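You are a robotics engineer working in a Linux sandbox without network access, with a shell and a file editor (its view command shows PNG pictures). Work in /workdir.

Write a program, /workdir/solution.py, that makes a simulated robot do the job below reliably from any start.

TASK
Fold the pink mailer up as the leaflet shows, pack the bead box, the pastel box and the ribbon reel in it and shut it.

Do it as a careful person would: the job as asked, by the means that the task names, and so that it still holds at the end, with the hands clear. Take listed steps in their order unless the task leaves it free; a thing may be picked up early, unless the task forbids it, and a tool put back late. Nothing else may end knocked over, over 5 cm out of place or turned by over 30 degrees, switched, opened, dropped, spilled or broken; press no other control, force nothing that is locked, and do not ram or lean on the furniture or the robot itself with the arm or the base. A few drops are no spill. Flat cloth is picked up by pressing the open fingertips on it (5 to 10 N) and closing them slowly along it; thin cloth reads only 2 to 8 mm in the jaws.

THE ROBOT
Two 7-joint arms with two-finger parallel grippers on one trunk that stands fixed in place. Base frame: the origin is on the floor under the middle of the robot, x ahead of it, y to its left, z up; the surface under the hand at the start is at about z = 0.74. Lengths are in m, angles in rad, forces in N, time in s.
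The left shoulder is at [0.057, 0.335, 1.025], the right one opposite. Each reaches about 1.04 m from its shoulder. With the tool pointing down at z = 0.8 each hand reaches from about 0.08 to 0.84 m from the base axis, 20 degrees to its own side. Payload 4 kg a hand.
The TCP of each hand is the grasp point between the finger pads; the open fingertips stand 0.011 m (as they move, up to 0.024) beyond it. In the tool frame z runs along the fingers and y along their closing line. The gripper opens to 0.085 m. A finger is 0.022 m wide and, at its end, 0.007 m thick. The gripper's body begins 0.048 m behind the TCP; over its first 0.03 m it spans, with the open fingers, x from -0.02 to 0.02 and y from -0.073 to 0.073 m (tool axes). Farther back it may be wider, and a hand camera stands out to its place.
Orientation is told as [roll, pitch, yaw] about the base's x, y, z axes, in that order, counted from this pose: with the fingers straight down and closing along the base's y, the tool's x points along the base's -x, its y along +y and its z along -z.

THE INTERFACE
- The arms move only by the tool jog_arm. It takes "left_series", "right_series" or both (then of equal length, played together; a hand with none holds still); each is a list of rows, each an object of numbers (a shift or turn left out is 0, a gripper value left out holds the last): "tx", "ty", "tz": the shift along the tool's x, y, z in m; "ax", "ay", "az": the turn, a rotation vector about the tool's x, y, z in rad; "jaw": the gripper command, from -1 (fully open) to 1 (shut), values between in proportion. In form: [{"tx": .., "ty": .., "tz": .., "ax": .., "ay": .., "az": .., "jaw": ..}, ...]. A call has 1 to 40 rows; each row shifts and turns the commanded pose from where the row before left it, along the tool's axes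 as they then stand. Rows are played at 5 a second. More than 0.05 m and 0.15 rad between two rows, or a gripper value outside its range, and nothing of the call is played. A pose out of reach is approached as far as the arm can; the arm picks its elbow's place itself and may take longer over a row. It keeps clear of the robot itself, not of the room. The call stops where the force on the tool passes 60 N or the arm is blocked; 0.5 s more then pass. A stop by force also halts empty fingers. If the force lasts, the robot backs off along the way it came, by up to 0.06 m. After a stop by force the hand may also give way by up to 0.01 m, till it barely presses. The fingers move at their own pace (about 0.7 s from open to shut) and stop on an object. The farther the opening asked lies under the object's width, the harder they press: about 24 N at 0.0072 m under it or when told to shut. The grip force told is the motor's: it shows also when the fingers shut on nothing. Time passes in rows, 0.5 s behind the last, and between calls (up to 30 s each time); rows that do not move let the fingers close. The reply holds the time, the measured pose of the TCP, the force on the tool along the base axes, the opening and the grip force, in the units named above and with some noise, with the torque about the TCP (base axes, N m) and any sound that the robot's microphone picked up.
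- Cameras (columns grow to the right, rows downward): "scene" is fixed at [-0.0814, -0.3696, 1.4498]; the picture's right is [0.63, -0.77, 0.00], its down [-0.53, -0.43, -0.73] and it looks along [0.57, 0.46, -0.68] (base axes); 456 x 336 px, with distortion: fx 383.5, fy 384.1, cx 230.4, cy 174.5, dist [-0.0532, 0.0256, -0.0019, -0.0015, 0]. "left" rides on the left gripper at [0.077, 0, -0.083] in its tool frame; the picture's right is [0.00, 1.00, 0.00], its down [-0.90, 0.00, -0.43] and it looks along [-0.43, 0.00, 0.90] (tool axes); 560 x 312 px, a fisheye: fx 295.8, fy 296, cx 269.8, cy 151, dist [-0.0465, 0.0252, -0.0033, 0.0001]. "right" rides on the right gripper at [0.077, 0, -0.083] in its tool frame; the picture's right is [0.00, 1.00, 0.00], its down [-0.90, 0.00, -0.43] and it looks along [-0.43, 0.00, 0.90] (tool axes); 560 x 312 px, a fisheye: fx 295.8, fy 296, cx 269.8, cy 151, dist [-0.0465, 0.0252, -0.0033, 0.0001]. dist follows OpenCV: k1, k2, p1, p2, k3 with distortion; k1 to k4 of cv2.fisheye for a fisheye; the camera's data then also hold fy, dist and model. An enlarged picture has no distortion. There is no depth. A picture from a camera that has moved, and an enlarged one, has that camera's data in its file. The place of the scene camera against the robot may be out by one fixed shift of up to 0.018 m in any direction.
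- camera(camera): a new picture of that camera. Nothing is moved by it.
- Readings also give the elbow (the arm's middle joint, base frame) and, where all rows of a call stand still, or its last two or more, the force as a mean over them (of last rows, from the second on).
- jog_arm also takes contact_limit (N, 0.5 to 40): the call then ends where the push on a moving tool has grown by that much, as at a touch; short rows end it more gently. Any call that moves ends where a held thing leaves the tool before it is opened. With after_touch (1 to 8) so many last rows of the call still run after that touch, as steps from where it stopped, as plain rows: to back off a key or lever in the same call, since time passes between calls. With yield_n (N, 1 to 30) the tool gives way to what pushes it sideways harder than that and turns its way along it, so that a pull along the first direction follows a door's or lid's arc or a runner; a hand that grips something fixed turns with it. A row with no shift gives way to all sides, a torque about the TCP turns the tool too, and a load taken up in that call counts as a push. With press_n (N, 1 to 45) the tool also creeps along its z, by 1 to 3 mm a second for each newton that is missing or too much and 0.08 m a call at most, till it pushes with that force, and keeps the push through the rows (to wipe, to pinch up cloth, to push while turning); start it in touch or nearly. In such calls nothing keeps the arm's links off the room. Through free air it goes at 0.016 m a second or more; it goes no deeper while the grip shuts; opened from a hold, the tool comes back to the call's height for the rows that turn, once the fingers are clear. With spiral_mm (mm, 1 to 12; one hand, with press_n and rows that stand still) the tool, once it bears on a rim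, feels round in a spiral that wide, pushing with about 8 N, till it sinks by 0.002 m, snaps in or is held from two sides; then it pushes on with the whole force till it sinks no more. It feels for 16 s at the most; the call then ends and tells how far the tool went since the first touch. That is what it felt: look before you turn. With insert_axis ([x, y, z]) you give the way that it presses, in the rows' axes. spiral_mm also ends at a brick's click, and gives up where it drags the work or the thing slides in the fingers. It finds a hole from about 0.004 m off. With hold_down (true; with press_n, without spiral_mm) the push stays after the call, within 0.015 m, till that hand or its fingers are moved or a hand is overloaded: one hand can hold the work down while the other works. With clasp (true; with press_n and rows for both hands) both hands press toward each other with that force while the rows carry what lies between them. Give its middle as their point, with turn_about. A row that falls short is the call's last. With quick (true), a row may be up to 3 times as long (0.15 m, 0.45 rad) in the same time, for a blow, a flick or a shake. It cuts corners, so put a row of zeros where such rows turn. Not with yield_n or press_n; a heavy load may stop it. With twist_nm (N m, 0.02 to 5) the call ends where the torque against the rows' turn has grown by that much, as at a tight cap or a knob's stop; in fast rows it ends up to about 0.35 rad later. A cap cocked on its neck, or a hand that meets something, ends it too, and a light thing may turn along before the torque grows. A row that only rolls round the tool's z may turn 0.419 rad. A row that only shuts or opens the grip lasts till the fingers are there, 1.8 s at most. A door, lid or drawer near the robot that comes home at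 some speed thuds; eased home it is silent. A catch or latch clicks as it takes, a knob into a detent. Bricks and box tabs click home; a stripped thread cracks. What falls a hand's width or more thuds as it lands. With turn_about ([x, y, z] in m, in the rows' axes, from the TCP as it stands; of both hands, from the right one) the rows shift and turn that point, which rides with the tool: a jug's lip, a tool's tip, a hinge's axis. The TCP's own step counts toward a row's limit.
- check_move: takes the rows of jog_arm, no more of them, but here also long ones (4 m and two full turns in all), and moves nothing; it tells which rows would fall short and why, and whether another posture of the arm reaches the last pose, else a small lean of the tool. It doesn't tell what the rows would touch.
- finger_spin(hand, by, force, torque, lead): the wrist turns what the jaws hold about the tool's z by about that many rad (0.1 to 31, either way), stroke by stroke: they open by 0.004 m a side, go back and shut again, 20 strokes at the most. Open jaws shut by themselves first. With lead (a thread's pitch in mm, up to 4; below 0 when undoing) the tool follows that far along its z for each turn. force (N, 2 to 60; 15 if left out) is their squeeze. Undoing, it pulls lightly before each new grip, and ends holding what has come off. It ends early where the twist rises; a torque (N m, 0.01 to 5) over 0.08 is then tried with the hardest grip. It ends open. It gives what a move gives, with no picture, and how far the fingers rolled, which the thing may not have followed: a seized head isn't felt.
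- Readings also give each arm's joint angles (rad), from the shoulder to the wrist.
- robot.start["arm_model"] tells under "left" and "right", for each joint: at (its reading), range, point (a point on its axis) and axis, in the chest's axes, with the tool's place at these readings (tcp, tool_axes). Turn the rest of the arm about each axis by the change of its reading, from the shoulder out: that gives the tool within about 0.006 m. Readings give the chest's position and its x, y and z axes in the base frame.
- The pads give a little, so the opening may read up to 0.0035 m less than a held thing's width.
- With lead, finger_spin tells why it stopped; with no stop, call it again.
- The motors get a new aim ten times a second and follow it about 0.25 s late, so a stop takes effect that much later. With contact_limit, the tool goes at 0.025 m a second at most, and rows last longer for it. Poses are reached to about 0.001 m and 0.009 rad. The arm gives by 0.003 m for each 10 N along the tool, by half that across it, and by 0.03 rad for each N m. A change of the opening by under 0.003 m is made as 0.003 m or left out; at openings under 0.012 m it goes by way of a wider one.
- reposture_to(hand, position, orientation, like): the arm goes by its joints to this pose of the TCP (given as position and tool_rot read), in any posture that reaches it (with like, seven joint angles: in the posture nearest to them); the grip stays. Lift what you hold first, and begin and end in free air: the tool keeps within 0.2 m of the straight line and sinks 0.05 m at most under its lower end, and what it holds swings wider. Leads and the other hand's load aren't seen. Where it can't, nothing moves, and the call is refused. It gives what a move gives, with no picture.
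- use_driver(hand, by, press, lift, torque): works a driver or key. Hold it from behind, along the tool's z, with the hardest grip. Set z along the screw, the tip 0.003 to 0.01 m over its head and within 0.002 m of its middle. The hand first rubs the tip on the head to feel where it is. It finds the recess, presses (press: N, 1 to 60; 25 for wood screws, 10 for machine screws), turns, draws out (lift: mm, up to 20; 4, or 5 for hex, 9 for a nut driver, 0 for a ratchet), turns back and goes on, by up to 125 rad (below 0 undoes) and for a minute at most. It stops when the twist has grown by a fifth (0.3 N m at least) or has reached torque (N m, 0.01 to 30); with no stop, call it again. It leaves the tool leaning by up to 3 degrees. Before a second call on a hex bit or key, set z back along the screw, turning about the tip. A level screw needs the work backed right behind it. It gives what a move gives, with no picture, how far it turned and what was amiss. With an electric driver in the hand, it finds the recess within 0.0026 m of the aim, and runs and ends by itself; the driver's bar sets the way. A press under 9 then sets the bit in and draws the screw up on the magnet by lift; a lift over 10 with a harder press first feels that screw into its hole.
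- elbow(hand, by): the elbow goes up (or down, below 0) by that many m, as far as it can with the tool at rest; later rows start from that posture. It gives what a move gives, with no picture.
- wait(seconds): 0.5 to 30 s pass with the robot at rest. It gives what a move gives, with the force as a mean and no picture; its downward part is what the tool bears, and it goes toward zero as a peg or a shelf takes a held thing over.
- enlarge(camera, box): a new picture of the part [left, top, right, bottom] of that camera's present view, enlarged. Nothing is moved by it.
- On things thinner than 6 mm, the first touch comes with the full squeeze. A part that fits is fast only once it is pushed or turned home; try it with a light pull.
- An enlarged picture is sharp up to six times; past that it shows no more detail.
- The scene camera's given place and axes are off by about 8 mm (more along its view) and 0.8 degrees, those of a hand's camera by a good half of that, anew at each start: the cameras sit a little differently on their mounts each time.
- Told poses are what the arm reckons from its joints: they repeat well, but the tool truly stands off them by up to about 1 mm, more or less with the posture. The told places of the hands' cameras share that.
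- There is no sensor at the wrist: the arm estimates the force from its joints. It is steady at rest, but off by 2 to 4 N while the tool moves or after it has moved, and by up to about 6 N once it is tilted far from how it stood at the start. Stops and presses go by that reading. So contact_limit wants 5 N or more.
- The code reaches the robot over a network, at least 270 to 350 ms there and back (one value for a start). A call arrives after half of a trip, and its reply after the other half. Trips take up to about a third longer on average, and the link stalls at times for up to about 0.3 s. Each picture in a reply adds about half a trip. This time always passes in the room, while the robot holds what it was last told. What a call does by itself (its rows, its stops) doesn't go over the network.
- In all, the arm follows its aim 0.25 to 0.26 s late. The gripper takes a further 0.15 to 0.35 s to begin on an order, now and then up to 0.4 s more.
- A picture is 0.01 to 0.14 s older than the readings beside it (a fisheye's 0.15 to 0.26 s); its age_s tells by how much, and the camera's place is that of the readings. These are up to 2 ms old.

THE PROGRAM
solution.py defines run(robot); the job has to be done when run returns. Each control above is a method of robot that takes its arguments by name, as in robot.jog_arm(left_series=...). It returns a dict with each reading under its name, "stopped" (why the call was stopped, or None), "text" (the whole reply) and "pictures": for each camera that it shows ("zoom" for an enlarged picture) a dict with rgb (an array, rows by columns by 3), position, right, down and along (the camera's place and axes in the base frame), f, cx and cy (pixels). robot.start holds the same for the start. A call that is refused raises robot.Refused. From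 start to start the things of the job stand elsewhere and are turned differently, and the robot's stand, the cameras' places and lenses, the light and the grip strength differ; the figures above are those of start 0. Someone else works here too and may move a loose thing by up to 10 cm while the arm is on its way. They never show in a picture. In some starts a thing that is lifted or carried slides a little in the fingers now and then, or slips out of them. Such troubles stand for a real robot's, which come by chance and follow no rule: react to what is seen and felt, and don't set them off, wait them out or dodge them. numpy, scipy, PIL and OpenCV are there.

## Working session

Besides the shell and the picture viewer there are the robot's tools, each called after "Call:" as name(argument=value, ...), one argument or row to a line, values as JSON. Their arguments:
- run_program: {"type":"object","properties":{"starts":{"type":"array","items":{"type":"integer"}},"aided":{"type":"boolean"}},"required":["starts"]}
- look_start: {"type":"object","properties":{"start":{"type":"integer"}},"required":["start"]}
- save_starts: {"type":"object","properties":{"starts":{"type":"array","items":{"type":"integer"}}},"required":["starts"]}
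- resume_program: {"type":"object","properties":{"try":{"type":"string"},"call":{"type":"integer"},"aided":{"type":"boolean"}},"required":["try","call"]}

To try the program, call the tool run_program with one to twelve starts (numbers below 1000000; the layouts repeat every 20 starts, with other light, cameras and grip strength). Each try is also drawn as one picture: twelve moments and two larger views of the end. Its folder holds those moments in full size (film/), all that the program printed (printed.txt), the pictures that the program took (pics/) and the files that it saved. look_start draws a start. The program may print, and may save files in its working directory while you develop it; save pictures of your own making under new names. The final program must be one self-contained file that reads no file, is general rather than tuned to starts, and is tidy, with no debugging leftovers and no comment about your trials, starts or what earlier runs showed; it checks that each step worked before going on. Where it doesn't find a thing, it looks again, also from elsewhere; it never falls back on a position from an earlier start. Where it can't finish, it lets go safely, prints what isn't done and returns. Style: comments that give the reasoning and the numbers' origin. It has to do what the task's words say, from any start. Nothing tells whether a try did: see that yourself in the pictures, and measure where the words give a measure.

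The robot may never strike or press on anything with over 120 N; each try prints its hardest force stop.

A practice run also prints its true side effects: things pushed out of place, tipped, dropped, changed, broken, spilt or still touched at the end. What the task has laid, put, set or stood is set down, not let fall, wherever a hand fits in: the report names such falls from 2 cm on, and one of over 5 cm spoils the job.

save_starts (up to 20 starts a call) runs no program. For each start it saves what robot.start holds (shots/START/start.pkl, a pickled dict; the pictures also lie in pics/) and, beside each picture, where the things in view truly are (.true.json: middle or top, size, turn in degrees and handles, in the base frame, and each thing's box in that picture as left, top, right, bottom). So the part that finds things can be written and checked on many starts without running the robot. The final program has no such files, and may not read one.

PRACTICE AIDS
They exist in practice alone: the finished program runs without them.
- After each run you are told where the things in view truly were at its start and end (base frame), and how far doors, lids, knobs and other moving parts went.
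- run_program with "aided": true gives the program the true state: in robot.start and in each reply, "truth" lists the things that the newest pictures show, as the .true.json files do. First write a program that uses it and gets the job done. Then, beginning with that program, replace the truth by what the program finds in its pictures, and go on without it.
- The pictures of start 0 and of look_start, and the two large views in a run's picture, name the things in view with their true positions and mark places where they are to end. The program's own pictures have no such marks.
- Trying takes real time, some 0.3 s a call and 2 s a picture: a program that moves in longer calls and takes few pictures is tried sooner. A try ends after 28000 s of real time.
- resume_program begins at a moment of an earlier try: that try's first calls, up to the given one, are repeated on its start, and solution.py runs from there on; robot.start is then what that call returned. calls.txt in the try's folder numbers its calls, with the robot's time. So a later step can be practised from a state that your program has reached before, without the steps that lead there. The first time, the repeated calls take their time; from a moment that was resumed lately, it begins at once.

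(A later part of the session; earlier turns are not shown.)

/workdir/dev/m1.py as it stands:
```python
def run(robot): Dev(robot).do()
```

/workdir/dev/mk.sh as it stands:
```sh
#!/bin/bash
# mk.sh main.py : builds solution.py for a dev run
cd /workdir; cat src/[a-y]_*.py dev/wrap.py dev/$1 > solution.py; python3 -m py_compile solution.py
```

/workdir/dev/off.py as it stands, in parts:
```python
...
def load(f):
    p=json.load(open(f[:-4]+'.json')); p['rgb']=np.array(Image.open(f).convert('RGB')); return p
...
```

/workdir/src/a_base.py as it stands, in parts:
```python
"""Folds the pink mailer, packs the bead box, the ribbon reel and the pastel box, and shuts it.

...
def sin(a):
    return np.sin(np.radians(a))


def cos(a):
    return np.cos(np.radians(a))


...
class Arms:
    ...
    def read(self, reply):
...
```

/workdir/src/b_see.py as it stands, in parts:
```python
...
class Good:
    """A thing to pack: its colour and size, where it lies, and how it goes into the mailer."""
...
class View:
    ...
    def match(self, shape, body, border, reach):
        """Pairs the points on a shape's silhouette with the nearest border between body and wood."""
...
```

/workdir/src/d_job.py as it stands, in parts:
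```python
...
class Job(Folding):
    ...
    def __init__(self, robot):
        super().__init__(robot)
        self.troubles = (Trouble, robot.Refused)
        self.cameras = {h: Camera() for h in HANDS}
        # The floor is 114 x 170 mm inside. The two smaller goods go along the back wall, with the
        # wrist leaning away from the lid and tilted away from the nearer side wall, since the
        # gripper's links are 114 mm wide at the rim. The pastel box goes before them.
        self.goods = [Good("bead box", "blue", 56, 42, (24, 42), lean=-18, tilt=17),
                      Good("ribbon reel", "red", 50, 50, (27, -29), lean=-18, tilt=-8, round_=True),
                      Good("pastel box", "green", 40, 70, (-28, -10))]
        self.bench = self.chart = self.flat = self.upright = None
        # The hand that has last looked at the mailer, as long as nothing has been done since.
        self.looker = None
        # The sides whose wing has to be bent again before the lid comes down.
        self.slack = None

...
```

Call:
resume_program(
  try="047_start315",
  call=285,
  aided=true,
)

```text
start 315: the program ran to its end; ended at 745 s after 58 calls; force stops 0; side effects: none; picture: runs/048_start315/film.png
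truly, at the start (base frame, m): pink mailer middle [0.326, -0.025, 0.741], turned -97.0 degrees; bead box middle [0.565, -0.234, 0.749], turned -108.0 degrees; pink mailer inside top [0.33, -0.025, 0.743], turned -97.0 degrees; pastel box middle [0.485, 0.323, 0.748], turned -178.0 degrees; ribbon reel middle [0.354, -0.315, 0.749], turned -51.0 degrees; pink mailer left back ear middle [0.429, 0.079, 0.741], turned to 0.0 degrees (shut 90.0, open 0.0); pink mailer left lid wing middle [0.518, 0.057, 0.741], turned to 0.0 degrees (shut 90.0, open 0.0); pink mailer left outer wall middle [0.342, 0.099, 0.741], turned to -0.0 degrees (shut 90.0, open 0.0); pink mailer left wall top middle [0.346, 0.134, 0.741], turned to 0.0 degrees (shut 90.0, open 0.0); pink mailer back wall middle [0.416, -0.036, 0.741], turned to -0.0 degrees (shut 90.0, open 0.0); pink mailer left inner wall middle [0.35, 0.168, 0.741], turned to 0.0 degrees (shut 90.0, open 0.0); pink mailer lid middle [0.504, -0.047, 0.741], turned to -0.0 degrees (shut 90.0, open 0.0); pink mailer right lid wing middle [0.492, -0.152, 0.741], turned to 0.0 degrees (shut 90.0, open 0.0); pink mailer right back ear middle [0.4, -0.151, 0.741], turned to 0.0 degrees (shut 90.0, open 0.0); pink mailer tuck flap middle [0.589, -0.058, 0.741], turned to -0.0 degrees (shut 90.0, open 0.0); pink mailer left front ear middle [0.252, 0.102, 0.741], turned to -0.0 degrees (shut 90.0, open 0.0)
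truly, at the end (base frame, m): pink mailer right wall top middle [0.46, -0.086, 0.805], turned to 86.4 degrees (shut 90.0, open 0.0); pink mailer left wall top middle [0.462, 0.095, 0.805], turned to 84.6 degrees (shut 90.0, open 0.0); pink mailer right outer wall middle [0.46, -0.089, 0.773], turned to 89.6 degrees (shut 90.0, open 0.0); pink mailer left outer wall middle [0.462, 0.098, 0.773], turned to 89.6 degrees (shut 90.0, open 0.0); pink mailer left front ear middle [0.429, 0.095, 0.772], turned to 89.5 degrees (shut 90.0, open 0.0); pink mailer right inner wall middle [0.46, -0.082, 0.774], turned to 93.0 degrees (shut 90.0, open 0.0); pink mailer right lid wing middle [0.46, -0.075, 0.779], turned to 96.2 degrees (shut 90.0, open 0.0); pink mailer left inner wall middle [0.462, 0.091, 0.774], turned to 94.8 degrees (shut 90.0, open 0.0); pink mailer lid middle [0.461, 0.004, 0.802], turned to 91.1 degrees (shut 90.0, open 0.0); pink mailer front wall middle [0.401, 0.005, 0.773], turned to 89.2 degrees (shut 90.0, open 0.0); pink mailer tuck flap middle [0.405, 0.005, 0.772], turned to 88.5 degrees (shut 90.0, open 0.0); pink mailer back wall middle [0.519, 0.004, 0.773], turned to 91.2 degrees (shut 90.0, open 0.0); owl wing middle [0.488, -0.565, 0.745], turned -76.0 degrees; mailer leaflet middle [0.778, -0.022, 0.873], turned -91.0 degrees; teal t-shirt middle [0.434, 0.611, 0.763], its own corners (two of the hem, then the upper outer ends) [[0.353, 0.569, 0.742], [0.436, 0.531, 0.755], [0.51, 0.541, 0.751], [0.373, 0.7, 0.741]], the middle of its top edge [0.545, 0.608, 0.754], 24% lying open; owl beak middle [0.596, -0.581, 0.745], turned -55.0 degrees
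truly, parts that move: pink mailer left back ear turns from 90 (shut) to 0 (open) degrees: 0 at the start, -35.8 to 157.3 on the way, 89.5 at the end; pink mailer left lid wing turns from 90 (shut) to 0 (open) degrees: 0 at the start, 0 to 161.4 on the way, 95.1 at the end; pink mailer left outer wall turns from 90 (shut) to 0 (open) degrees: -0 at the start, -0 to 90.4 on the way, 89.6 at the end; pink mailer left wall top turns from 90 (shut) to 0 (open) degrees: 0 at the start, 0 to 99.7 on the way, 84.6 at the end; pink mailer back wall turns from 90 (shut) to 0 (open) degrees: -0 at the start, -0 to 150.2 on the way, 91.2 at the end; pink mailer left inner wall turns from 90 (shut) to 0 (open) degrees: 0 at the start, 0 to 109.9 on the way, 94.8 at the end; pink mailer lid turns from 90 (shut) to 0 (open) degrees: -0 at the start, -3.8 to 91.1 on the way, 91.1 at the end; pink mailer right lid wing turns from 90 (shut) to 0 (open) degrees: 0 at the start, 0 to 163.2 on the way, 96.2 at the end
#3 look [455.4  -0.2   0.1] misfit 0.006 t=None fL 1,-1,-1 fR -2,-0,0 | M 453,0,0 y0 t0 | BW89 LIW95 LWT84 || 
#5 unflipped [-0.337, 0.237, -0.541, 1.405, 0.122, 1.532, 2.426] t=581.1 fL -1,-1,-1 fR -1,-0,-0 | M 453,0,0 y0 t0 | BW89 LIW95 LWT84
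#11 tuck gripped 3.2 t=601.1 fL -1,-0,-0 fR 0,2,0 | M 456,0,1 y0 t0 | BW90 LIW95 LWT84
#17 wing in t=632.2 fL -2,0,-1 fR -0,1,2 | M 457,-1,1 y-1 t0 | BW90 LIW95 LLW161 LWT84 LID-4 TF54
#21 look [458.7  -1.2  -0. ] misfit 0.006 t=None fL 1,-0,-1 fR 0,-0,-0 | M 456,-1,0 y0 t0 | BW89 LIW95 LLW95 LWT84 TF54 || T51 LW97
#23 look [458.5   0.4   0. ] misfit 0.004 t=None fL -0,-1,-1 fR 1,1,1 | M 456,-1,0 y0 t0 | BW89 LIW95 LLW95 LWT84 TF54 || T51 LW98
#29 wing in t=668.9 fL 2,1,-1 fR -6,1,3 | M 459,1,1 y1 t0 | BW89 LIW95 LLW95 LWT84 LID-4 RLW163 TF54
#33 look [460.6   0.3   0.2] misfit 0.004 t=None fL 0,-0,0 fR -1,1,-1 | M 459,-1,0 y0 t0 | BW89 LIW95 LLW95 LWT84 RLW96 TF54 || T52 LW99 RW98
#37 lid 36 caught False t=692.6 fL -2,-1,16 fR -0,3,4 | M 458,-1,0 y0 t0 | BW91 LIW95 LLW99 LWT84 LID51 RLW96 TF54
#42 vee 35 t=707.4 fL 2,-0,-2 fR -4,-2,5 | M 463,4,0 y-1 t0 | BW91 LIW95 LLW95 LWT85 LID54 RLW96 TF106
#44 vee 18 t=710.5 fL 2,-0,-1 fR -4,-1,3 | M 465,5,0 y-1 t0 | BW91 LIW95 LLW95 LWT85 LID71 RLW96 TF106
#45 last 9 t=712.3 fL 0,0,-2 fR 1,-1,3 | M 461,4,0 y-1 t0 | BW91 LIW95 LLW95 LWT85 LID76 RLW96 TF100
#46 down t=713.8 fL 0,0,-2 fR -2,-2,4 | M 461,4,0 y-1 t0 | BW91 LIW95 LLW95 LWT85 LID90 RLW96 TF90
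#51 look [463.4   5.6  -0.6] misfit 0.000 t=None fL 2,-0,-0 fR 0,1,1 | M 461,4,0 y-1 t0 | BW91 LIW95 LLW95 LWT85 LID91 RLW96 TF89 || LID87
#54 lid pressed 62.9 t=735.6 fL 2,-2,3 fR 0,0,0 | M 461,4,0 y-1 t0 | BW91 LIW95 LLW95 LWT85 LID91 RLW96 TF88
#57 look [462.4   5.   -0.7] misfit 0.000 t=None fL 0,-1,0 fR -0,-0,1 | M 461,4,0 y-1 t0 | BW91 LIW95 LLW95 LWT85 LID91 RLW96 TF88 || LID87
```

```bash
cd /workdir; python3 - <<'E'
p='src/d_job.py'; s=open(p).read()
s=s.replace('''                      Good("ribbon reel", "red", 50, 50, (27, -29), lean=-18, tilt=-8, round_=True),
                      Good("pastel box", "green", 40, 70, (-28, -10))]
''','''                      Good("pastel box", "green", 40, 70, (-28, -10)),
                      Good("ribbon reel", "red", 50, 50, (27, -29), lean=-18, tilt=-8, round_=True)]
''')
s=s.replace("The pastel box goes before them.","The pastel box lies along the front wall.")
open(p,'w').write(s)
p='src/a_base.py'; s=open(p).read()
s=s.replace("packs the bead box, the ribbon reel and the pastel box","packs the bead box, the pastel box and the ribbon reel")
open(p,'w').write(s)
E
dev/mk.sh m1.py; cat dev/chk.py | head -80
```

```text
# local geometry checker
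import sys,numpy as np,cv2
sys.path.insert(0,'/workdir/dev'); sys.path.insert(0,'/workdir/src')
from a_base import *
import kin
from scipy.spatial import cKDTree
np.set_printoptions(precision=1,suppress=True,linewidth=170)
def boxpts(x0,x1,y0,y1,s0,s1,d=5):
    g=lambda a,b:np.linspace(a,b,max(2,int(abs(b-a)/d)+2))
    X,Y,S=np.meshgrid(g(x0,x1),g(y0,y1),g(s0,s1),indexing='ij')
    m=np.zeros(X.shape,bool); m[[0,-1]]=1; m[:,[0,-1]]=1; m[:,:,[0,-1]]=1
    return np.c_[X[m],Y[m],-S[m]]
_c={}
def hull(gap):
    gap=round(max(gap,0))
    if gap in _c: return _c[gap]
    g=gap/2; P=[]; back=23.6-tip_length(gap)
    for s in (1,-1):
        P+= [boxpts(-11,11,s*g,s*(g+7),0,5.5,3),boxpts(-11,11,s*g,s*(g+12.5),5.5,35,3)]
        for t in np.arange(35,100-back,3.):
            w=np.interp(t,[35,45,88-back,105-back],[g+12.5,g+27,63+10*g/42.5,55+10*g/42.5]); x=np.interp(t,[40,41,60,61],[11,15,15,18])
            P.append(boxpts(-x,x,s*np.interp(t,[35,45,71-back],[g,g+2,8]),s*w,t,t+.1,5))
    tipn=sum(len(p) for p in P[:2])
    o=-back
    P+=[boxpts(-20,20,-40,40,71.6+o,125+o,7),boxpts(-56,0,-20,20,108+o,146+o,7),boxpts(0,97,-18,18,108+o,140+o,7),boxpts(0,78,-50,50,160+o,195+o,8)]
    a=np.arange(0,360,12.)
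    for t in np.arange(112,380,10.): r=np.interp(t,[112,125,150,160],[30,37,37,45]); P.append(np.c_[r*cos(a),r*sin(a),np.full(len(a),-t-o)])
    _c[gap]=np.vstack(P); return _c[gap]
def cloud(p): return hull(p[6])@axes(p).T+p[:3]
def segd(P,poly):
    d=np.full(len(P),1e9); ins=np.zeros(len(P),bool)
    for a,b in zip(poly,np.roll(poly,-1,0)):
        e=b-a
        if e@e<1e-9: continue
        t=np.clip((P-a)@e/(e@e),0,1); d=np.minimum(d,np.linalg.norm(P-a-t[:,None]*e,axis=1))
        if a[1]!=b[1]: ins^=((a[1]>P[:,1])!=(b[1]>P[:,1]))&(P[:,0]<a[0]+(P[:,1]-a[1])*e[0]/e[1])
    return np.where(ins,0,d),ins,d
def clear(p,folds,skip_tip=0,thr=12):
    H=hull(p[6]); C=cloud(p)[-H[:,2]>=skip_tip]; S=-H[-H[:,2]>=skip_tip,2]; out={}
    for n,(T,s) in panel_places(folds).items():
        L=(C-s)@T; m=np.abs(L[:,2]-1.5)<thr+2
        if not m.any(): continue
        d,ins,e=segd(L[m,:2],np.array(PANELS[n][3],float)); dz=np.abs(L[m,2]-1.5)-1.5
        D=np.where(ins,dz,np.hypot(d,np.maximum(dz,0))); i=D.argmin()
        if D[i]<thr: out[n]=(round(D[i]),round(S[m][i]))
    out['z']=round(C[S>30][:,2].min())
    return out
def hands(p,q): return round(cKDTree(cloud(p)).query(cloud(q))[0].min())
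def render(items,folds,name,size=420,ctr=(20,0,80),sc=0.75):
    ims=[]
    for az,el in ((-90,89.9),(-90,0),(180,0),(-140,25)):
        f=-vec(cos(az)*cos(el),sin(az)*cos(el),sin(el)); r=np.cross(f,(0,0,1)); r/=np.linalg.norm(r); u=np.cross(r,f)
        pr=lambda P:np.c_[size/2+sc*(P-ctr)@r,size/2-sc*(P-ctr)@u].astype(np.int32)
        im=np.full((size,size,3),255,np.uint8)
        for p,col in zip(items,((200,120,0),(0,140,0),(0,0,0))):
            for x,y in pr(cloud(p)):
                if 0<=x<size and 0<=y<size: im[y,x]=col
        for n,(T,s) in panel_places(folds).items():
            cv2.polylines(im,[pr(np.c_[np.array(PANELS[n][3]),np.full(len(PANELS[n][3]),1.5)]@T.T+s)],True,(120,0,255),1,cv2.LINE_AA)
        ims.append(im)
    im=np.hstack(ims)
    if name: cv2.imwrite(name,im)
    return im
class Fake:
    """kinematic stand-in: tracks rows with IK, reports reach and clearances"""
    class Refused(Exception): pass
    def __init__(s,floor=743.,verbose=True):
        s.q={h:kin.Q0[h].copy() for h in HANDS}; s.T={h:kin.fk(h,s.q[h])[:2] for h in HANDS}; s.gap={h:85. for h in HANDS}
        s.clock=0; s.n=0; s.stop_z=floor; s.verbose=verbose; s.start=s.rep(); s.tag=''
    def rep(s,stopped=None):
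        r=dict(clock=s.clock,stopped=stopped,text='',pictures={},heard='click')
        for h in HANDS:
            p,R=s.T[h]; r[h+'_position']=list(p); r[h+'_tool_rot']=list(Rotation.from_matrix(R@FINGERS_DOWN).as_euler('xyz')); r[h+'_force']=[0,0,0]; r[h+'_torque']=[0,0,0]
            r[h+'_finger_gap']=s.gap[h]/1000; r[h+'_joint angles']=list(s.q[h]); r[h+'_gripper_force']=0
        return r
    def P(s,h):
        p,R=s.T[h]; return vec(*(p*1000+R[:,2]*tip_length(s.gap[h])),*attitude(R,0),s.gap[h])
    def reposture_to(s,hand,position,orientation,like):
        s.T[hand]=(np.array(position),Rotation.from_euler('xyz',orientation).as_matrix()@FINGERS_DOWN); s.q[hand],e,er=kin.ik(hand,*s.T[hand],np.array(like),it=40,null=0); s.clock+=2; s.n+=1
        if e>1e-3: print('  reposture fails',hand)
```

```bash
cd /workdir; cat dev/fake.py | head -70; cat dev/ld.py
```

```text
# runs solution.py against the kinematic stand-in: fake.py layout [y] [-v]
import sys,os,json,glob; sys.path.insert(0,'/workdir/dev'); sys.path.insert(0,'/workdir'); os.chdir('/tmp')
import chk, solution as S, numpy as np
L=int(sys.argv[1]); T={}
for f in glob.glob(f'/workdir/shots/{L}/pics/*.true.json'):
    for t in json.load(open(f))['things']: T[t['name']]=t
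B=json.load(open('/workdir/dev/bench.json'))[str(L)]
F=chk.Fake(740.5); F.leaf=B[2:]
S.Arms.check_grips=lambda s:None
S.Folding.touch=lambda s,r,depth=25:(s.work(**{r:[S.shifted(s.aim(r),z=-{36:24}.get(depth,9 if r=='own' else 12))]}),s.at(r)[2])[1]
def feel(s,h,t,limit=6):
    s.play({h:[t]},step=4); return limit!=8
S.Arms.feel=feel
def note(self,tag,**k):
    F.tag=tag; F.own=self.hand('own')
    if 'plan' in tag or 'trouble' in tag: print(L,tag)
def survey(s):
    for h in S.HANDS: s.arms.straighten(h,S.mirrored(S.pose(450,250,1000,30),S.SIDE[h]))
    s.overview(1080); m=T['pink mailer']; s.box=S.Mailer(m['centre'][0]*1e3,m['centre'][1]*1e3,float(os.environ.get('YAW',S.wrap(m['yaw']+90))),740)
    s.chart=S.TableMap([],740); s.bench=S.Bench(0,*B)
    for g in s.goods: g.place=np.array(T[g.name]['centre'][:2])*1e3; g.yaw=T[g.name]['yaw']+90*('pastel' in g.name); g.fit=1
S.Dev.note=note; S.Dev.survey=survey; S.Dev.view=lambda s,h:None
S.track_mailer=lambda v,b,bench,d=():(b,0); S.Job.find_goods=lambda s,v:s.lying(); S.lies_inside=lambda g,v,b:g.place is None
MV=[float(x) for x in os.environ.get('MOVE','').split()]; cnt=[0]
def vac(v,b,h):
    cnt[0]+=1
    if MV and cnt[0]==4: b.x+=MV[0]; b.y+=MV[1]; b.yaw+=MV[2]; return 1
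    return 0
S.vacated=vac
take=S.Folding.take
def tk(s,g,p):
    rep=F.rep
    def r(*a):
        o=rep(*a); k=s.hand('own')+'_finger_gap'; o[k]=max(o[k],p[6]/1000); return o
    F.rep=r; take(s,g,p); F.rep=rep
S.Folding.take=tk
if len(sys.argv)>2:
    mr=S.Job.choose_place
    def m(s):
        mr(s); s.flat[1]=s.upright[1]=float(sys.argv[2])
    S.Job.choose_place=m
def fw(s):
    F.push=True; fw0(s); F.push=False
fw0=S.Folding.front_wall; S.Folding.front_wall=fw
rep0=F.rep
def rep1(*a):
    o=rep0(*a); o['heard']='click, click'
    if getattr(F,'push',0) and F.tag.startswith('bite'): o['left_force']=[-15,0,0]
    if F.tag=='95':
        for h in S.HANDS: o[h+'_finger_gap']=max(o[h+'_finger_gap'],.009 if F.own==h else 0)
    return o
F.rep=rep1
if os.environ.get("CATCH"):
    ll=S.Folding.lower_lid; pl=S.Arms.play
    def ll2(s):
        first=not hasattr(s,"c"); s.c=1
        if first: S.Arms.play=lambda a,w,step=40,turn=7.5,**o:(pl(a,{h:x[:3] for h,x in w.items()},step,turn,**o),"x")[1] if o.get("contact_limit")==14 else pl(a,w,step,turn,**o)
        r=ll(s); S.Arms.play=pl; return r
    S.Folding.lower_lid=ll2
S.run(F); print('time',round(F.clock),'calls',F.n)
import sys,glob,types; sys.path.insert(0,'/workdir/dev')
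src=''.join(open(f).read() for f in sorted(glob.glob('/workdir/src/[a-y]_*.py')))
S=types.ModuleType('S'); exec(compile(src,'S','exec'),S.__dict__)
```

```bash
cd /workdir; cat > dev/t22.py <<'E'
import glob,pickle,sys,re,numpy as np
for d in sorted(sum([glob.glob('runs/%s_*'%r) for r in sys.argv[1:]],[])):
    n=[l for l in open(d+'/notes.txt') if 'set down' in l]
    if not n: continue
    k=int(re.match(r'#(\d+)',n[-1]).group(1))
    f=[p for p in sorted(glob.glob(d+'/view*.pkl')) if int(p[-7:-4])>k][0]
    T=pickle.load(open(f,'rb'))[5]; m=T['pink mailer']; a=np.radians(m['yaw']+90); R=np.array([[np.cos(a),np.sin(a)],[-np.sin(a),np.cos(a)]])
    o=''
    for g in ('bead box','pastel box','ribbon reel'):
        t=T[g]; p=R@(np.array(t['centre'][:2])-m['centre'][:2])*1e3
        o+=' | %s %4.0f %4.0f z%3.0f yaw %3.0f tilt %s'%(g[:4],*p,t['centre'][2]*1e3-740,(t['yaw']-m['yaw']+45)%90-45 if g[0]!='r' else 0,t.get('tilt'))
    print(d[5:],o)
E
python3 dev/t22.py 045 047
```

```text
045_start121  | bead   27   39 z 12 yaw   1 tilt 0 | past  -26  -11 z 11 yaw   0 tilt 0 | ribb   31  -31 z 12 yaw   0 tilt 0
045_start200  | bead   27   42 z 12 yaw   0 tilt 0 | past  -28   -9 z 11 yaw   0 tilt 0 | ribb   30  -28 z 12 yaw   0 tilt 0
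045_start211  | bead   26   40 z 12 yaw   0 tilt 0 | past  -28   -9 z 11 yaw   0 tilt 0 | ribb   29  -29 z 12 yaw   0 tilt 0
045_start216  | bead   24   41 z 12 yaw   0 tilt 0 | past  -26   -9 z 11 yaw   1 tilt 0 | ribb   31  -28 z 12 yaw   0 tilt 0
045_start229  | bead   27   42 z 12 yaw  -1 tilt 0 | past  -26  -10 z 11 yaw   0 tilt 0 | ribb   31  -28 z 12 yaw   0 tilt 0
045_start237  | bead   24   42 z 12 yaw   0 tilt 0 | past  -26   -9 z 11 yaw   0 tilt 0 | ribb   28  -28 z 12 yaw   0 tilt 0
045_start242  | bead   25   41 z 12 yaw   0 tilt 0 | past  -26  -11 z 11 yaw   0 tilt 0 | ribb   28  -28 z 12 yaw   0 tilt 0
045_start244  | bead   25   41 z 12 yaw   0 tilt 0 | past  -26   -8 z 11 yaw   0 tilt 0 | ribb   29  -27 z 12 yaw   0 tilt 0
045_start250  | bead   27   40 z 12 yaw   0 tilt 0 | past  -26  -12 z 11 yaw   0 tilt 0 | ribb   31  -30 z 12 yaw   0 tilt 0
045_start252  | bead   24   42 z 12 yaw   1 tilt 0 | past  -28  -10 z 11 yaw   0 tilt 0 | ribb   30  -28 z 12 yaw   0 tilt 0
045_start267  | bead   26   42 z 12 yaw   0 tilt 0 | past  -28  -10 z 11 yaw   0 tilt 0 | ribb   29  -27 z 12 yaw   0 tilt 0
045_start284  | bead   26   43 z 12 yaw   1 tilt 0 | past  -26  -11 z 11 yaw   0 tilt 0 | ribb   29  -29 z 12 yaw   0 tilt 0
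047_start301  | bead   26   40 z 12 yaw  -1 tilt 0 | past  -26  -11 z 11 yaw  -1 tilt 0 | ribb   30  -30 z 12 yaw   0 tilt 0
047_start303  | bead   25   44 z 12 yaw   0 tilt 0 | past  -28   -9 z 11 yaw   0 tilt 0 | ribb   29  -28 z 12 yaw   0 tilt 0
047_start305  | bead   25   42 z 12 yaw  -1 tilt 0 | past  -26  -11 z 11 yaw   1 tilt 0 | ribb   29  -29 z 12 yaw   0 tilt 0
047_start306  | bead   24   40 z 12 yaw   0 tilt 0 | past  -27  -10 z 11 yaw   0 tilt 0 | ribb   28  -29 z 12 yaw   0 tilt 0
047_start307  | bead   25   41 z 12 yaw   1 tilt 0 | past  -26   -9 z 11 yaw   0 tilt 0 | ribb   30  -27 z 12 yaw   0 tilt 0
047_start308  | bead   26   41 z 12 yaw   2 tilt 0 | past  -25  -12 z 11 yaw   0 tilt 0 | ribb   30  -31 z 12 yaw   0 tilt 0
047_start309  | bead   24   40 z 12 yaw   0 tilt 0 | past  -25  -10 z 11 yaw   0 tilt 0 | ribb   27  -28 z 12 yaw   0 tilt 0
047_start313  | bead   25   41 z 12 yaw   0 tilt 0 | past  -29  -10 z 11 yaw   1 tilt 0 | ribb   29  -29 z 12 yaw   0 tilt 0
047_start314  | bead   26   40 z 12 yaw  -1 tilt 0 | past  -26  -11 z 11 yaw   0 tilt 0 | ribb   31  -28 z 12 yaw   0 tilt 0
047_start315  | bead   23   41 z 12 yaw   1 tilt 0 | past  -27  -10 z 11 yaw   1 tilt 0 | ribb   30  -29 z 12 yaw   0 tilt 0
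047_start318  | bead   25   42 z 12 yaw   0 tilt 0 | past  -27  -11 z 11 yaw  -1 tilt 0 | ribb   28  -28 z 12 yaw   0 tilt 0
047_start319  | bead   23   41 z 12 yaw   0 tilt 0 | past  -28  -10 z 11 yaw   0 tilt 0 | ribb   30  -29 z 12 yaw   0 tilt 0
```

Call:
run_program(
  starts=[320,322,324,330,331,332,336,337,329,335,323,326],
  aided=true,
)

```text
start 320: the program ran to its end; ended at 869 s after 449 calls; force stops 0; side effects: none; picture: runs/049_start320/film.png
truly, at the start (base frame, m): pink mailer middle [0.395, 0.078, 0.741], turned -73.0 degrees; bead box middle [0.291, -0.147, 0.749], turned -56.0 degrees; pink mailer inside top [0.399, 0.08, 0.743], turned -73.0 degrees; pastel box middle [0.413, 0.37, 0.748], turned -97.0 degrees; ribbon reel middle [0.409, -0.231, 0.749], turned 136.0 degrees; pink mailer left back ear middle [0.445, 0.216, 0.741], turned to 0.0 degrees (shut 90.0, open 0.0); pink mailer left lid wing middle [0.535, 0.232, 0.741], turned to 0.0 degrees (shut 90.0, open 0.0); pink mailer right inner wall middle [0.453, -0.107, 0.741], turned to 0.0 degrees (shut 90.0, open 0.0); pink mailer right wall top middle [0.442, -0.074, 0.741], turned to 0.0 degrees (shut 90.0, open 0.0); pink mailer left outer wall middle [0.358, 0.198, 0.741], turned to -0.0 degrees (shut 90.0, open 0.0); pink mailer left wall top middle [0.347, 0.231, 0.741], turned to 0.0 degrees (shut 90.0, open 0.0); pink mailer lid middle [0.566, 0.132, 0.741], turned to -0.0 degrees (shut 90.0, open 0.0); pink mailer back wall middle [0.481, 0.105, 0.741], turned to -0.0 degrees (shut 90.0, open 0.0); pink mailer left inner wall middle [0.337, 0.264, 0.741], turned to 0.0 degrees (shut 90.0, open 0.0); pink mailer right outer wall middle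 [0.432, -0.041, 0.741], turned to -0.0 degrees (shut 90.0, open 0.0); pink mailer tuck flap middle [0.647, 0.157, 0.741], turned to -0.0 degrees (shut 90.0, open 0.0)
truly, at the end (base frame, m): pink mailer right wall top middle [0.463, -0.086, 0.805], turned to 88.4 degrees (shut 90.0, open 0.0); pink mailer left wall top middle [0.468, 0.094, 0.805], turned to 87.8 degrees (shut 90.0, open 0.0); pink mailer right outer wall middle [0.463, -0.089, 0.773], turned to 89.6 degrees (shut 90.0, open 0.0); pink mailer left outer wall middle [0.468, 0.098, 0.773], turned to 89.6 degrees (shut 90.0, open 0.0); pink mailer left front ear middle [0.434, 0.095, 0.772], turned to 89.5 degrees (shut 90.0, open 0.0); pink mailer right inner wall middle [0.463, -0.082, 0.774], turned to 91.0 degrees (shut 90.0, open 0.0); pink mailer right lid wing middle [0.464, -0.075, 0.779], turned to 96.7 degrees (shut 90.0, open 0.0); pink mailer left inner wall middle [0.467, 0.091, 0.774], turned to 91.6 degrees (shut 90.0, open 0.0); pink mailer lid middle [0.466, 0.004, 0.802], turned to 91.2 degrees (shut 90.0, open 0.0); pink mailer front wall middle [0.406, 0.006, 0.773], turned to 89.3 degrees (shut 90.0, open 0.0); pink mailer tuck flap middle [0.409, 0.006, 0.772], turned to 88.4 degrees (shut 90.0, open 0.0); pink mailer back wall middle [0.524, 0.003, 0.773], turned to 91.1 degrees (shut 90.0, open 0.0); owl wing middle [0.488, -0.515, 0.745], turned -76.0 degrees; owl beak middle [0.596, -0.531, 0.745], turned -55.0 degrees; mailer leaflet middle [0.787, 0.02, 0.873], turned -90.0 degrees; owl belly middle [0.448, -0.615, 0.745], turned -114.0 degrees
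truly, parts that move: pink mailer left back ear turns from 90 (shut) to 0 (open) degrees: 0 at the start, -41.5 to 158 on the way, 89.5 at the end; pink mailer left lid wing turns from 90 (shut) to 0 (open) degrees: 0 at the start, 0 to 162.6 on the way, 95.7 at the end; pink mailer right inner wall turns from 90 (shut) to 0 (open) degrees: 0 at the start, 0 to 110.4 on the way, 91 at the end; pink mailer right wall top turns from 90 (shut) to 0 (open) degrees: 0 at the start, 0 to 98.9 on the way, 88.4 at the end; pink mailer left outer wall turns from 90 (shut) to 0 (open) degrees: -0 at the start, -0 to 90.4 on the way, 89.6 at the end; pink mailer left wall top turns from 90 (shut) to 0 (open) degrees: 0 at the start, 0 to 99.6 on the way, 87.8 at the end; pink mailer lid turns from 90 (shut) to 0 (open) degrees: -0 at the start, -3.8 to 91.2 on the way, 91.2 at the end; pink mailer back wall turns from 90 (shut) to 0 (open) degrees: -0 at the start, -0 to 151.7 on the way, 91.1 at the end
Trouble with packing the ribbon reel: the right hand has lost its hold.
The mailer is folded, packed and shut.

start 322: the program ran to its end; ended at 786 s after 366 calls; force stops 0; side effects: none; picture: runs/049_start322/film.png
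truly, at the start (base frame, m): pink mailer middle [0.412, -0.027, 0.741], turned -113.0 degrees; bead box middle [0.516, -0.326, 0.749], turned 83.0 degrees; pink mailer inside top [0.416, -0.028, 0.743], turned -113.0 degrees; pastel box middle [0.51, 0.293, 0.748], turned 12.0 degrees; ribbon reel middle [0.436, -0.28, 0.749], turned -162.0 degrees; pink mailer left back ear middle [0.539, 0.046, 0.741], turned to 0.0 degrees (shut 90.0, open 0.0); pink mailer right lid wing middle [0.538, -0.193, 0.741], turned to 0.0 degrees (shut 90.0, open 0.0); pink mailer left wall top middle [0.473, 0.121, 0.741], turned to 0.0 degrees (shut 90.0, open 0.0); pink mailer left inner wall middle [0.486, 0.153, 0.741], turned to 0.0 degrees (shut 90.0, open 0.0); pink mailer left outer wall middle [0.46, 0.089, 0.741], turned to -0.0 degrees (shut 90.0, open 0.0); pink mailer right back ear middle [0.45, -0.168, 0.741], turned to 0.0 degrees (shut 90.0, open 0.0); pink mailer left lid wing middle [0.619, 0.002, 0.741], turned to 0.0 degrees (shut 90.0, open 0.0); pink mailer left front ear middle [0.374, 0.115, 0.741], turned to -0.0 degrees (shut 90.0, open 0.0); pink mailer right inner wall middle [0.337, -0.206, 0.741], turned to 0.0 degrees (shut 90.0, open 0.0); pink mailer back wall middle [0.496, -0.061, 0.741], turned to -0.0 degrees (shut 90.0, open 0.0); pink mailer right wall top middle [0.351, -0.174, 0.741], turned to 0.0 degrees (shut 90.0, open 0.0)
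truly, at the end (base frame, m): pink mailer left wall top middle [0.459, 0.09, 0.805], turned to 86.6 degrees (shut 90.0, open 0.0); pink mailer right wall top middle [0.465, -0.091, 0.805], turned to 86.1 degrees (shut 90.0, open 0.0); pink mailer left outer wall middle [0.459, 0.093, 0.773], turned to 89.6 degrees (shut 90.0, open 0.0); pink mailer right outer wall middle [0.465, -0.094, 0.773], turned to 89.6 degrees (shut 90.0, open 0.0); pink mailer left front ear middle [0.426, 0.089, 0.772], turned to 89.5 degrees (shut 90.0, open 0.0); pink mailer left inner wall middle [0.459, 0.086, 0.774], turned to 92.7 degrees (shut 90.0, open 0.0); pink mailer right inner wall middle [0.465, -0.087, 0.774], turned to 93.3 degrees (shut 90.0, open 0.0); pink mailer right lid wing middle [0.465, -0.08, 0.779], turned to 96.2 degrees (shut 90.0, open 0.0); pink mailer lid middle [0.462, 0.0, 0.802], turned to 91.1 degrees (shut 90.0, open 0.0); pink mailer front wall middle [0.403, -0.002, 0.773], turned to 89.2 degrees (shut 90.0, open 0.0); pink mailer tuck flap middle [0.406, -0.002, 0.772], turned to 88.5 degrees (shut 90.0, open 0.0); pink mailer back wall middle [0.52, 0.001, 0.773], turned to 91.2 degrees (shut 90.0, open 0.0); owl wing middle [0.538, -0.515, 0.745], turned -76.0 degrees; owl beak middle [0.646, -0.531, 0.745], turned -55.0 degrees
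truly, parts that move: pink mailer left back ear turns from 90 (shut) to 0 (open) degrees: 0 at the start, -32.9 to 159.5 on the way, 89.5 at the end; pink mailer right lid wing turns from 90 (shut) to 0 (open) degrees: 0 at the start, 0 to 163.2 on the way, 96.2 at the end; pink mailer left wall top turns from 90 (shut) to 0 (open) degrees: 0 at the start, -0.1 to 99.5 on the way, 86.6 at the end; pink mailer left inner wall turns from 90 (shut) to 0 (open) degrees: 0 at the start, 0 to 109.8 on the way, 92.7 at the end; pink mailer left outer wall turns from 90 (shut) to 0 (open) degrees: -0 at the start, -0 to 90.4 on the way, 89.6 at the end; pink mailer right back ear turns from 90 (shut) to 0 (open) degrees: 0 at the start, -32.9 to 158.2 on the way, 89.5 at the end; pink mailer left lid wing turns from 90 (shut) to 0 (open) degrees: 0 at the start, 0 to 166 on the way, 97.7 at the end; pink mailer left front ear turns from 90 (shut) to 0 (open) degrees: -0 at the start, -8.9 to 164 on the way, 89.5 at the end
Trouble with packing the pastel box: the left hand has lost its hold.
The mailer is folded, packed and shut.

start 324: the program ran to its end; ended at 752 s after 356 calls; force stops 0; side effects: none; picture: runs/049_start324/film.png
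truly, at the start (base frame, m): pink mailer middle [0.444, -0.015, 0.741], turned -67.0 degrees; bead box middle [0.739, -0.185, 0.749], turned -23.0 degrees; pink mailer inside top [0.448, -0.014, 0.743], turned -67.0 degrees; pastel box middle [0.543, 0.345, 0.748], turned -25.0 degrees; ribbon reel middle [0.619, -0.251, 0.749], turned 66.0 degrees; pink mailer right inner wall middle [0.521, -0.194, 0.741], turned to 0.0 degrees (shut 90.0, open 0.0); pink mailer right wall top middle [0.508, -0.162, 0.741], turned to 0.0 degrees (shut 90.0, open 0.0); pink mailer right outer wall middle [0.494, -0.13, 0.741], turned to -0.0 degrees (shut 90.0, open 0.0); pink mailer right front ear middle [0.408, -0.157, 0.741], turned to -0.0 degrees (shut 90.0, open 0.0); pink mailer right back ear middle [0.572, -0.087, 0.741], turned to 0.0 degrees (shut 90.0, open 0.0); pink mailer left back ear middle [0.48, 0.127, 0.741], turned to 0.0 degrees (shut 90.0, open 0.0); pink mailer left lid wing middle [0.568, 0.153, 0.741], turned to 0.0 degrees (shut 90.0, open 0.0); pink mailer left wall top middle [0.381, 0.131, 0.741], turned to 0.0 degrees (shut 90.0, open 0.0); pink mailer left inner wall middle [0.367, 0.163, 0.741], turned to 0.0 degrees (shut 90.0, open 0.0); pink mailer left outer wall middle [0.395, 0.099, 0.741], turned to -0.0 degrees (shut 90.0, open 0.0); pink mailer front wall middle [0.361, -0.051, 0.741], turned to 0.0 degrees (shut 90.0, open 0.0)
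truly, at the end (base frame, m): pink mailer left wall top middle [0.479, 0.095, 0.805], turned to 84.4 degrees (shut 90.0, open 0.0); pink mailer right wall top middle [0.475, -0.086, 0.805], turned to 86.0 degrees (shut 90.0, open 0.0); pink mailer left outer wall middle [0.479, 0.098, 0.773], turned to 89.6 degrees (shut 90.0, open 0.0); pink mailer right outer wall middle [0.475, -0.089, 0.773], turned to 89.6 degrees (shut 90.0, open 0.0); pink mailer left front ear middle [0.446, 0.095, 0.772], turned to 89.5 degrees (shut 90.0, open 0.0); pink mailer left inner wall middle [0.479, 0.091, 0.774], turned to 94.9 degrees (shut 90.0, open 0.0); pink mailer right lid wing middle [0.476, -0.075, 0.78], turned to 95.8 degrees (shut 90.0, open 0.0); pink mailer right inner wall middle [0.476, -0.082, 0.774], turned to 93.4 degrees (shut 90.0, open 0.0); pink mailer lid middle [0.477, 0.004, 0.803], turned to 90.2 degrees (shut 90.0, open 0.0); pink mailer tuck flap middle [0.421, 0.005, 0.774], turned to 89.5 degrees (shut 90.0, open 0.0); pink mailer front wall middle [0.418, 0.006, 0.773], turned to 89.2 degrees (shut 90.0, open 0.0); pink mailer back wall middle [0.535, 0.003, 0.773], turned to 91.1 degrees (shut 90.0, open 0.0); owl wing middle [0.588, -0.465, 0.745], turned -76.0 degrees; owl beak middle [0.696, -0.481, 0.745], turned -55.0 degrees; owl belly middle [0.548, -0.565, 0.745], turned -114.0 degrees
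truly, parts that move: pink mailer right inner wall turns from 90 (shut) to 0 (open) degrees: 0 at the start, 0 to 109.3 on the way, 93.4 at the end; pink mailer right wall top turns from 90 (shut) to 0 (open) degrees: 0 at the start, 0 to 98.9 on the way, 86 at the end; pink mailer right outer wall turns from 90 (shut) to 0 (open) degrees: -0 at the start, -0.1 to 90.4 on the way, 89.6 at the end; pink mailer right front ear turns from 90 (shut) to 0 (open) degrees: -0 at the start, -6 to 165.4 on the way, 89.5 at the end; pink mailer right back ear turns from 90 (shut) to 0 (open) degrees: 0 at the start, -27.9 to 156.2 on the way, 89.5 at the end; pink mailer left back ear turns from 90 (shut) to 0 (open) degrees: 0 at the start, -27.9 to 156 on the way, 89.5 at the end; pink mailer left lid wing turns from 90 (shut) to 0 (open) degrees: 0 at the start, 0 to 159.4 on the way, 93.8 at the end; pink mailer left wall top turns from 90 (shut) to 0 (open) degrees: 0 at the start, 0 to 99.7 on the way, 84.4 at the end
The mailer is folded, packed and shut.

start 330: the program ran to its end; ended at 825 s after 376 calls; force stops 0; side effects: none; picture: runs/049_start330/film.png
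truly, at the start (base frame, m): pink mailer middle [0.412, 0.011, 0.741], turned -141.0 degrees; bead box middle [0.519, -0.351, 0.749], turned -100.0 degrees; pink mailer inside top [0.415, 0.008, 0.743], turned -141.0 degrees; pastel box middle [0.454, 0.259, 0.748], turned 110.0 degrees; ribbon reel middle [0.342, -0.234, 0.749], turned -81.0 degrees; pink mailer right lid wing middle [0.444, -0.195, 0.741], turned to 0.0 degrees (shut 90.0, open 0.0); pink mailer tuck flap middle [0.579, -0.194, 0.741], turned to -0.0 degrees (shut 90.0, open 0.0); pink mailer lid middle [0.525, -0.128, 0.741], turned to -0.0 degrees (shut 90.0, open 0.0); pink mailer right back ear middle [0.378, -0.131, 0.741], turned to 0.0 degrees (shut 90.0, open 0.0); pink mailer left outer wall middle [0.509, 0.09, 0.741], turned to -0.0 degrees (shut 90.0, open 0.0); pink mailer left front ear middle [0.446, 0.154, 0.741], turned to -0.0 degrees (shut 90.0, open 0.0); pink mailer left wall top middle [0.536, 0.112, 0.741], turned to 0.0 degrees (shut 90.0, open 0.0); pink mailer front wall middle [0.355, 0.081, 0.741], turned to 0.0 degrees (shut 90.0, open 0.0); pink mailer left inner wall middle [0.563, 0.134, 0.741], turned to 0.0 degrees (shut 90.0, open 0.0); pink mailer back wall middle [0.469, -0.059, 0.741], turned to -0.0 degrees (shut 90.0, open 0.0); pink mailer left back ear middle [0.559, 0.016, 0.741], turned to 0.0 degrees (shut 90.0, open 0.0)
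truly, at the end (base frame, m): pink mailer right wall top middle [0.464, -0.066, 0.805], turned to 85.3 degrees (shut 90.0, open 0.0); pink mailer left wall top middle [0.463, 0.115, 0.804], turned to 91.5 degrees (shut 90.0, open 0.0); pink mailer right outer wall middle [0.464, -0.069, 0.773], turned to 89.6 degrees (shut 90.0, open 0.0); pink mailer left outer wall middle [0.463, 0.118, 0.773], turned to 89.6 degrees (shut 90.0, open 0.0); pink mailer left front ear middle [0.43, 0.114, 0.772], turned to 89.5 degrees (shut 90.0, open 0.0); pink mailer right inner wall middle [0.464, -0.062, 0.774], turned to 94.0 degrees (shut 90.0, open 0.0); pink mailer right lid wing middle [0.465, -0.056, 0.779], turned to 94.7 degrees (shut 90.0, open 0.0); pink mailer left inner wall middle [0.463, 0.111, 0.773], turned to 87.9 degrees (shut 90.0, open 0.0); pink mailer lid middle [0.464, 0.024, 0.802], turned to 91.1 degrees (shut 90.0, open 0.0); pink mailer front wall middle [0.404, 0.024, 0.773], turned to 89.2 degrees (shut 90.0, open 0.0); pink mailer tuck flap middle [0.407, 0.024, 0.772], turned to 88.5 degrees (shut 90.0, open 0.0); pink mailer back wall middle [0.522, 0.025, 0.773], turned to 91.2 degrees (shut 90.0, open 0.0); mailer leaflet middle [0.755, 0.013, 0.873], turned -85.0 degrees; teal t-shirt middle [0.434, 0.611, 0.763], its own corners (two of the hem, then the upper outer ends) [[0.353, 0.569, 0.742], [0.436, 0.53, 0.755], [0.51, 0.541, 0.751], [0.374, 0.7, 0.741]], the middle of its top edge [0.546, 0.607, 0.754], 24% lying open; owl wing middle [0.488, -0.565, 0.745], turned -76.0 degrees
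truly, parts that move: pink mailer right lid wing turns from 90 (shut) to 0 (open) degrees: 0 at the start, 0 to 160.8 on the way, 94.7 at the end; pink mailer tuck flap turns from 90 (shut) to 0 (open) degrees: -0 at the start, -0.3 to 109 on the way, 88.5 at the end; pink mailer lid turns from 90 (shut) to 0 (open) degrees: -0 at the start, -3.7 to 91.1 on the way, 91.1 at the end; pink mailer right back ear turns from 90 (shut) to 0 (open) degrees: 0 at the start, -35.4 to 156.2 on the way, 89.5 at the end; pink mailer left outer wall turns from 90 (shut) to 0 (open) degrees: -0 at the start, -0 to 90.4 on the way, 89.6 at the end; pink mailer left front ear turns from 90 (shut) to 0 (open) degrees: -0 at the start, -6.7 to 165.2 on the way, 89.5 at the end; pink mailer left wall top turns from 90 (shut) to 0 (open) degrees: 0 at the start, 0 to 99.3 on the way, 91.5 at the end; pink mailer front wall turns from 90 (shut) to 0 (open) degrees: 0 at the start, 0 to 138.1 on the way, 89.2 at the end
The mailer is folded, packed and shut.

start 331: the program ran to its end; ended at 739 s after 359 calls; force stops 0; side effects: none; picture: runs/049_start331/film.png
truly, at the start (base frame, m): pink mailer middle [0.406, 0.041, 0.741], turned -82.0 degrees; bead box middle [0.427, -0.313, 0.749], turned 42.0 degrees; pink mailer inside top [0.41, 0.042, 0.743], turned -82.0 degrees; pastel box middle [0.556, 0.335, 0.748], turned -3.0 degrees; ribbon reel middle [0.59, -0.267, 0.749], turned 51.0 degrees; pink mailer left back ear middle [0.479, 0.168, 0.741], turned to 0.0 degrees (shut 90.0, open 0.0); pink mailer left lid wing middle [0.57, 0.169, 0.741], turned to 0.0 degrees (shut 90.0, open 0.0); pink mailer left wall top middle [0.384, 0.199,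 0.741], turned to 0.0 degrees (shut 90.0, open 0.0); pink mailer left outer wall middle [0.389, 0.165, 0.741], turned to -0.0 degrees (shut 90.0, open 0.0); pink mailer left inner wall middle [0.38, 0.233, 0.741], turned to 0.0 degrees (shut 90.0, open 0.0); pink mailer back wall middle [0.495, 0.053, 0.741], turned to -0.0 degrees (shut 90.0, open 0.0); pink mailer lid middle [0.583, 0.065, 0.741], turned to -0.0 degrees (shut 90.0, open 0.0); owl wing middle [0.538, -0.515, 0.745], turned -76.0 degrees; pink mailer right inner wall middle [0.431, -0.151, 0.741], turned to 0.0 degrees (shut 90.0, open 0.0); pink mailer tuck flap middle [0.668, 0.076, 0.741], turned to -0.0 degrees (shut 90.0, open 0.0); pink mailer left front ear middle [0.302, 0.144, 0.741], turned to -0.0 degrees (shut 90.0, open 0.0)
truly, at the end (base frame, m): pink mailer right wall top middle [0.462, -0.085, 0.805], turned to 83.6 degrees (shut 90.0, open 0.0); pink mailer left wall top middle [0.461, 0.095, 0.804], turned to 92.8 degrees (shut 90.0, open 0.0); pink mailer right outer wall middle [0.462, -0.088, 0.773], turned to 89.6 degrees (shut 90.0, open 0.0); pink mailer left outer wall middle [0.461, 0.099, 0.773], turned to 89.6 degrees (shut 90.0, open 0.0); pink mailer left front ear middle [0.428, 0.095, 0.772], turned to 89.5 degrees (shut 90.0, open 0.0); pink mailer right inner wall middle [0.462, -0.081, 0.774], turned to 95.7 degrees (shut 90.0, open 0.0); pink mailer right lid wing middle [0.463, -0.075, 0.779], turned to 95.6 degrees (shut 90.0, open 0.0); pink mailer left inner wall middle [0.461, 0.092, 0.773], turned to 86.5 degrees (shut 90.0, open 0.0); pink mailer lid middle [0.462, 0.005, 0.803], turned to 90.6 degrees (shut 90.0, open 0.0); pink mailer tuck flap middle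 [0.405, 0.005, 0.773], turned to 89.0 degrees (shut 90.0, open 0.0); pink mailer front wall middle [0.402, 0.005, 0.773], turned to 89.2 degrees (shut 90.0, open 0.0); pink mailer back wall middle [0.52, 0.006, 0.773], turned to 91.1 degrees (shut 90.0, open 0.0); owl wing middle [0.538, -0.515, 0.745], turned -76.0 degrees; owl beak middle [0.646, -0.531, 0.745], turned -55.0 degrees; mailer leaflet middle [0.824, -0.039, 0.873], turned -93.0 degrees
truly, parts that move: pink mailer left back ear turns from 90 (shut) to 0 (open) degrees: 0 at the start, -30.3 to 158.5 on the way, 89.5 at the end; pink mailer left lid wing turns from 90 (shut) to 0 (open) degrees: 0 at the start, 0 to 165 on the way, 97.1 at the end; pink mailer left wall top turns from 90 (shut) to 0 (open) degrees: 0 at the start, 0 to 99.6 on the way, 92.8 at the end; pink mailer left outer wall turns from 90 (shut) to 0 (open) degrees: -0 at the start, -0 to 90.4 on the way, 89.6 at the end; pink mailer left inner wall turns from 90 (shut) to 0 (open) degrees: 0 at the start, 0 to 105.9 on the way, 86.5 at the end; pink mailer back wall turns from 90 (shut) to 0 (open) degrees: -0 at the start, -0 to 148.9 on the way, 91.1 at the end; pink mailer lid turns from 90 (shut) to 0 (open) degrees: -0 at the start, -3.5 to 90.6 on the way, 90.6 at the end; pink mailer right inner wall turns from 90 (shut) to 0 (open) degrees: 0 at the start, -0.1 to 109.4 on the way, 95.7 at the end
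The mailer is folded, packed and shut.

start 332: the program ran to its end; ended at 895 s after 413 calls; force stops 0; side effects: none; picture: runs/049_start332/film.png
truly, at the start (base frame, m): pink mailer middle [0.457, -0.172, 0.741], turned -80.0 degrees; bead box middle [0.599, -0.382, 0.749], turned 111.0 degrees; pink mailer inside top [0.461, -0.171, 0.743], turned -80.0 degrees; pastel box middle [0.595, 0.198, 0.748], turned -72.0 degrees; ribbon reel middle [0.381, -0.402, 0.749], turned 52.0 degrees; pink mailer left wall top middle [0.43, -0.014, 0.741], turned to 0.0 degrees (shut 90.0, open 0.0); pink mailer left front ear middle [0.349, -0.072, 0.741], turned to -0.0 degrees (shut 90.0, open 0.0); pink mailer left inner wall middle [0.424, 0.02, 0.741], turned to 0.0 degrees (shut 90.0, open 0.0); pink mailer left outer wall middle [0.436, -0.048, 0.741], turned to -0.0 degrees (shut 90.0, open 0.0); pink mailer left back ear middle [0.525, -0.042, 0.741], turned to 0.0 degrees (shut 90.0, open 0.0); pink mailer front wall middle [0.368, -0.187, 0.741], turned to 0.0 degrees (shut 90.0, open 0.0); pink mailer right inner wall middle [0.49, -0.363, 0.741], turned to 0.0 degrees (shut 90.0, open 0.0); pink mailer back wall middle [0.546, -0.156, 0.741], turned to -0.0 degrees (shut 90.0, open 0.0); pink mailer right wall top middle [0.484, -0.329, 0.741], turned to 0.0 degrees (shut 90.0, open 0.0); pink mailer right front ear middle [0.389, -0.301, 0.741], turned to -0.0 degrees (shut 90.0, open 0.0); pink mailer left lid wing middle [0.616, -0.037, 0.741], turned to 0.0 degrees (shut 90.0, open 0.0)
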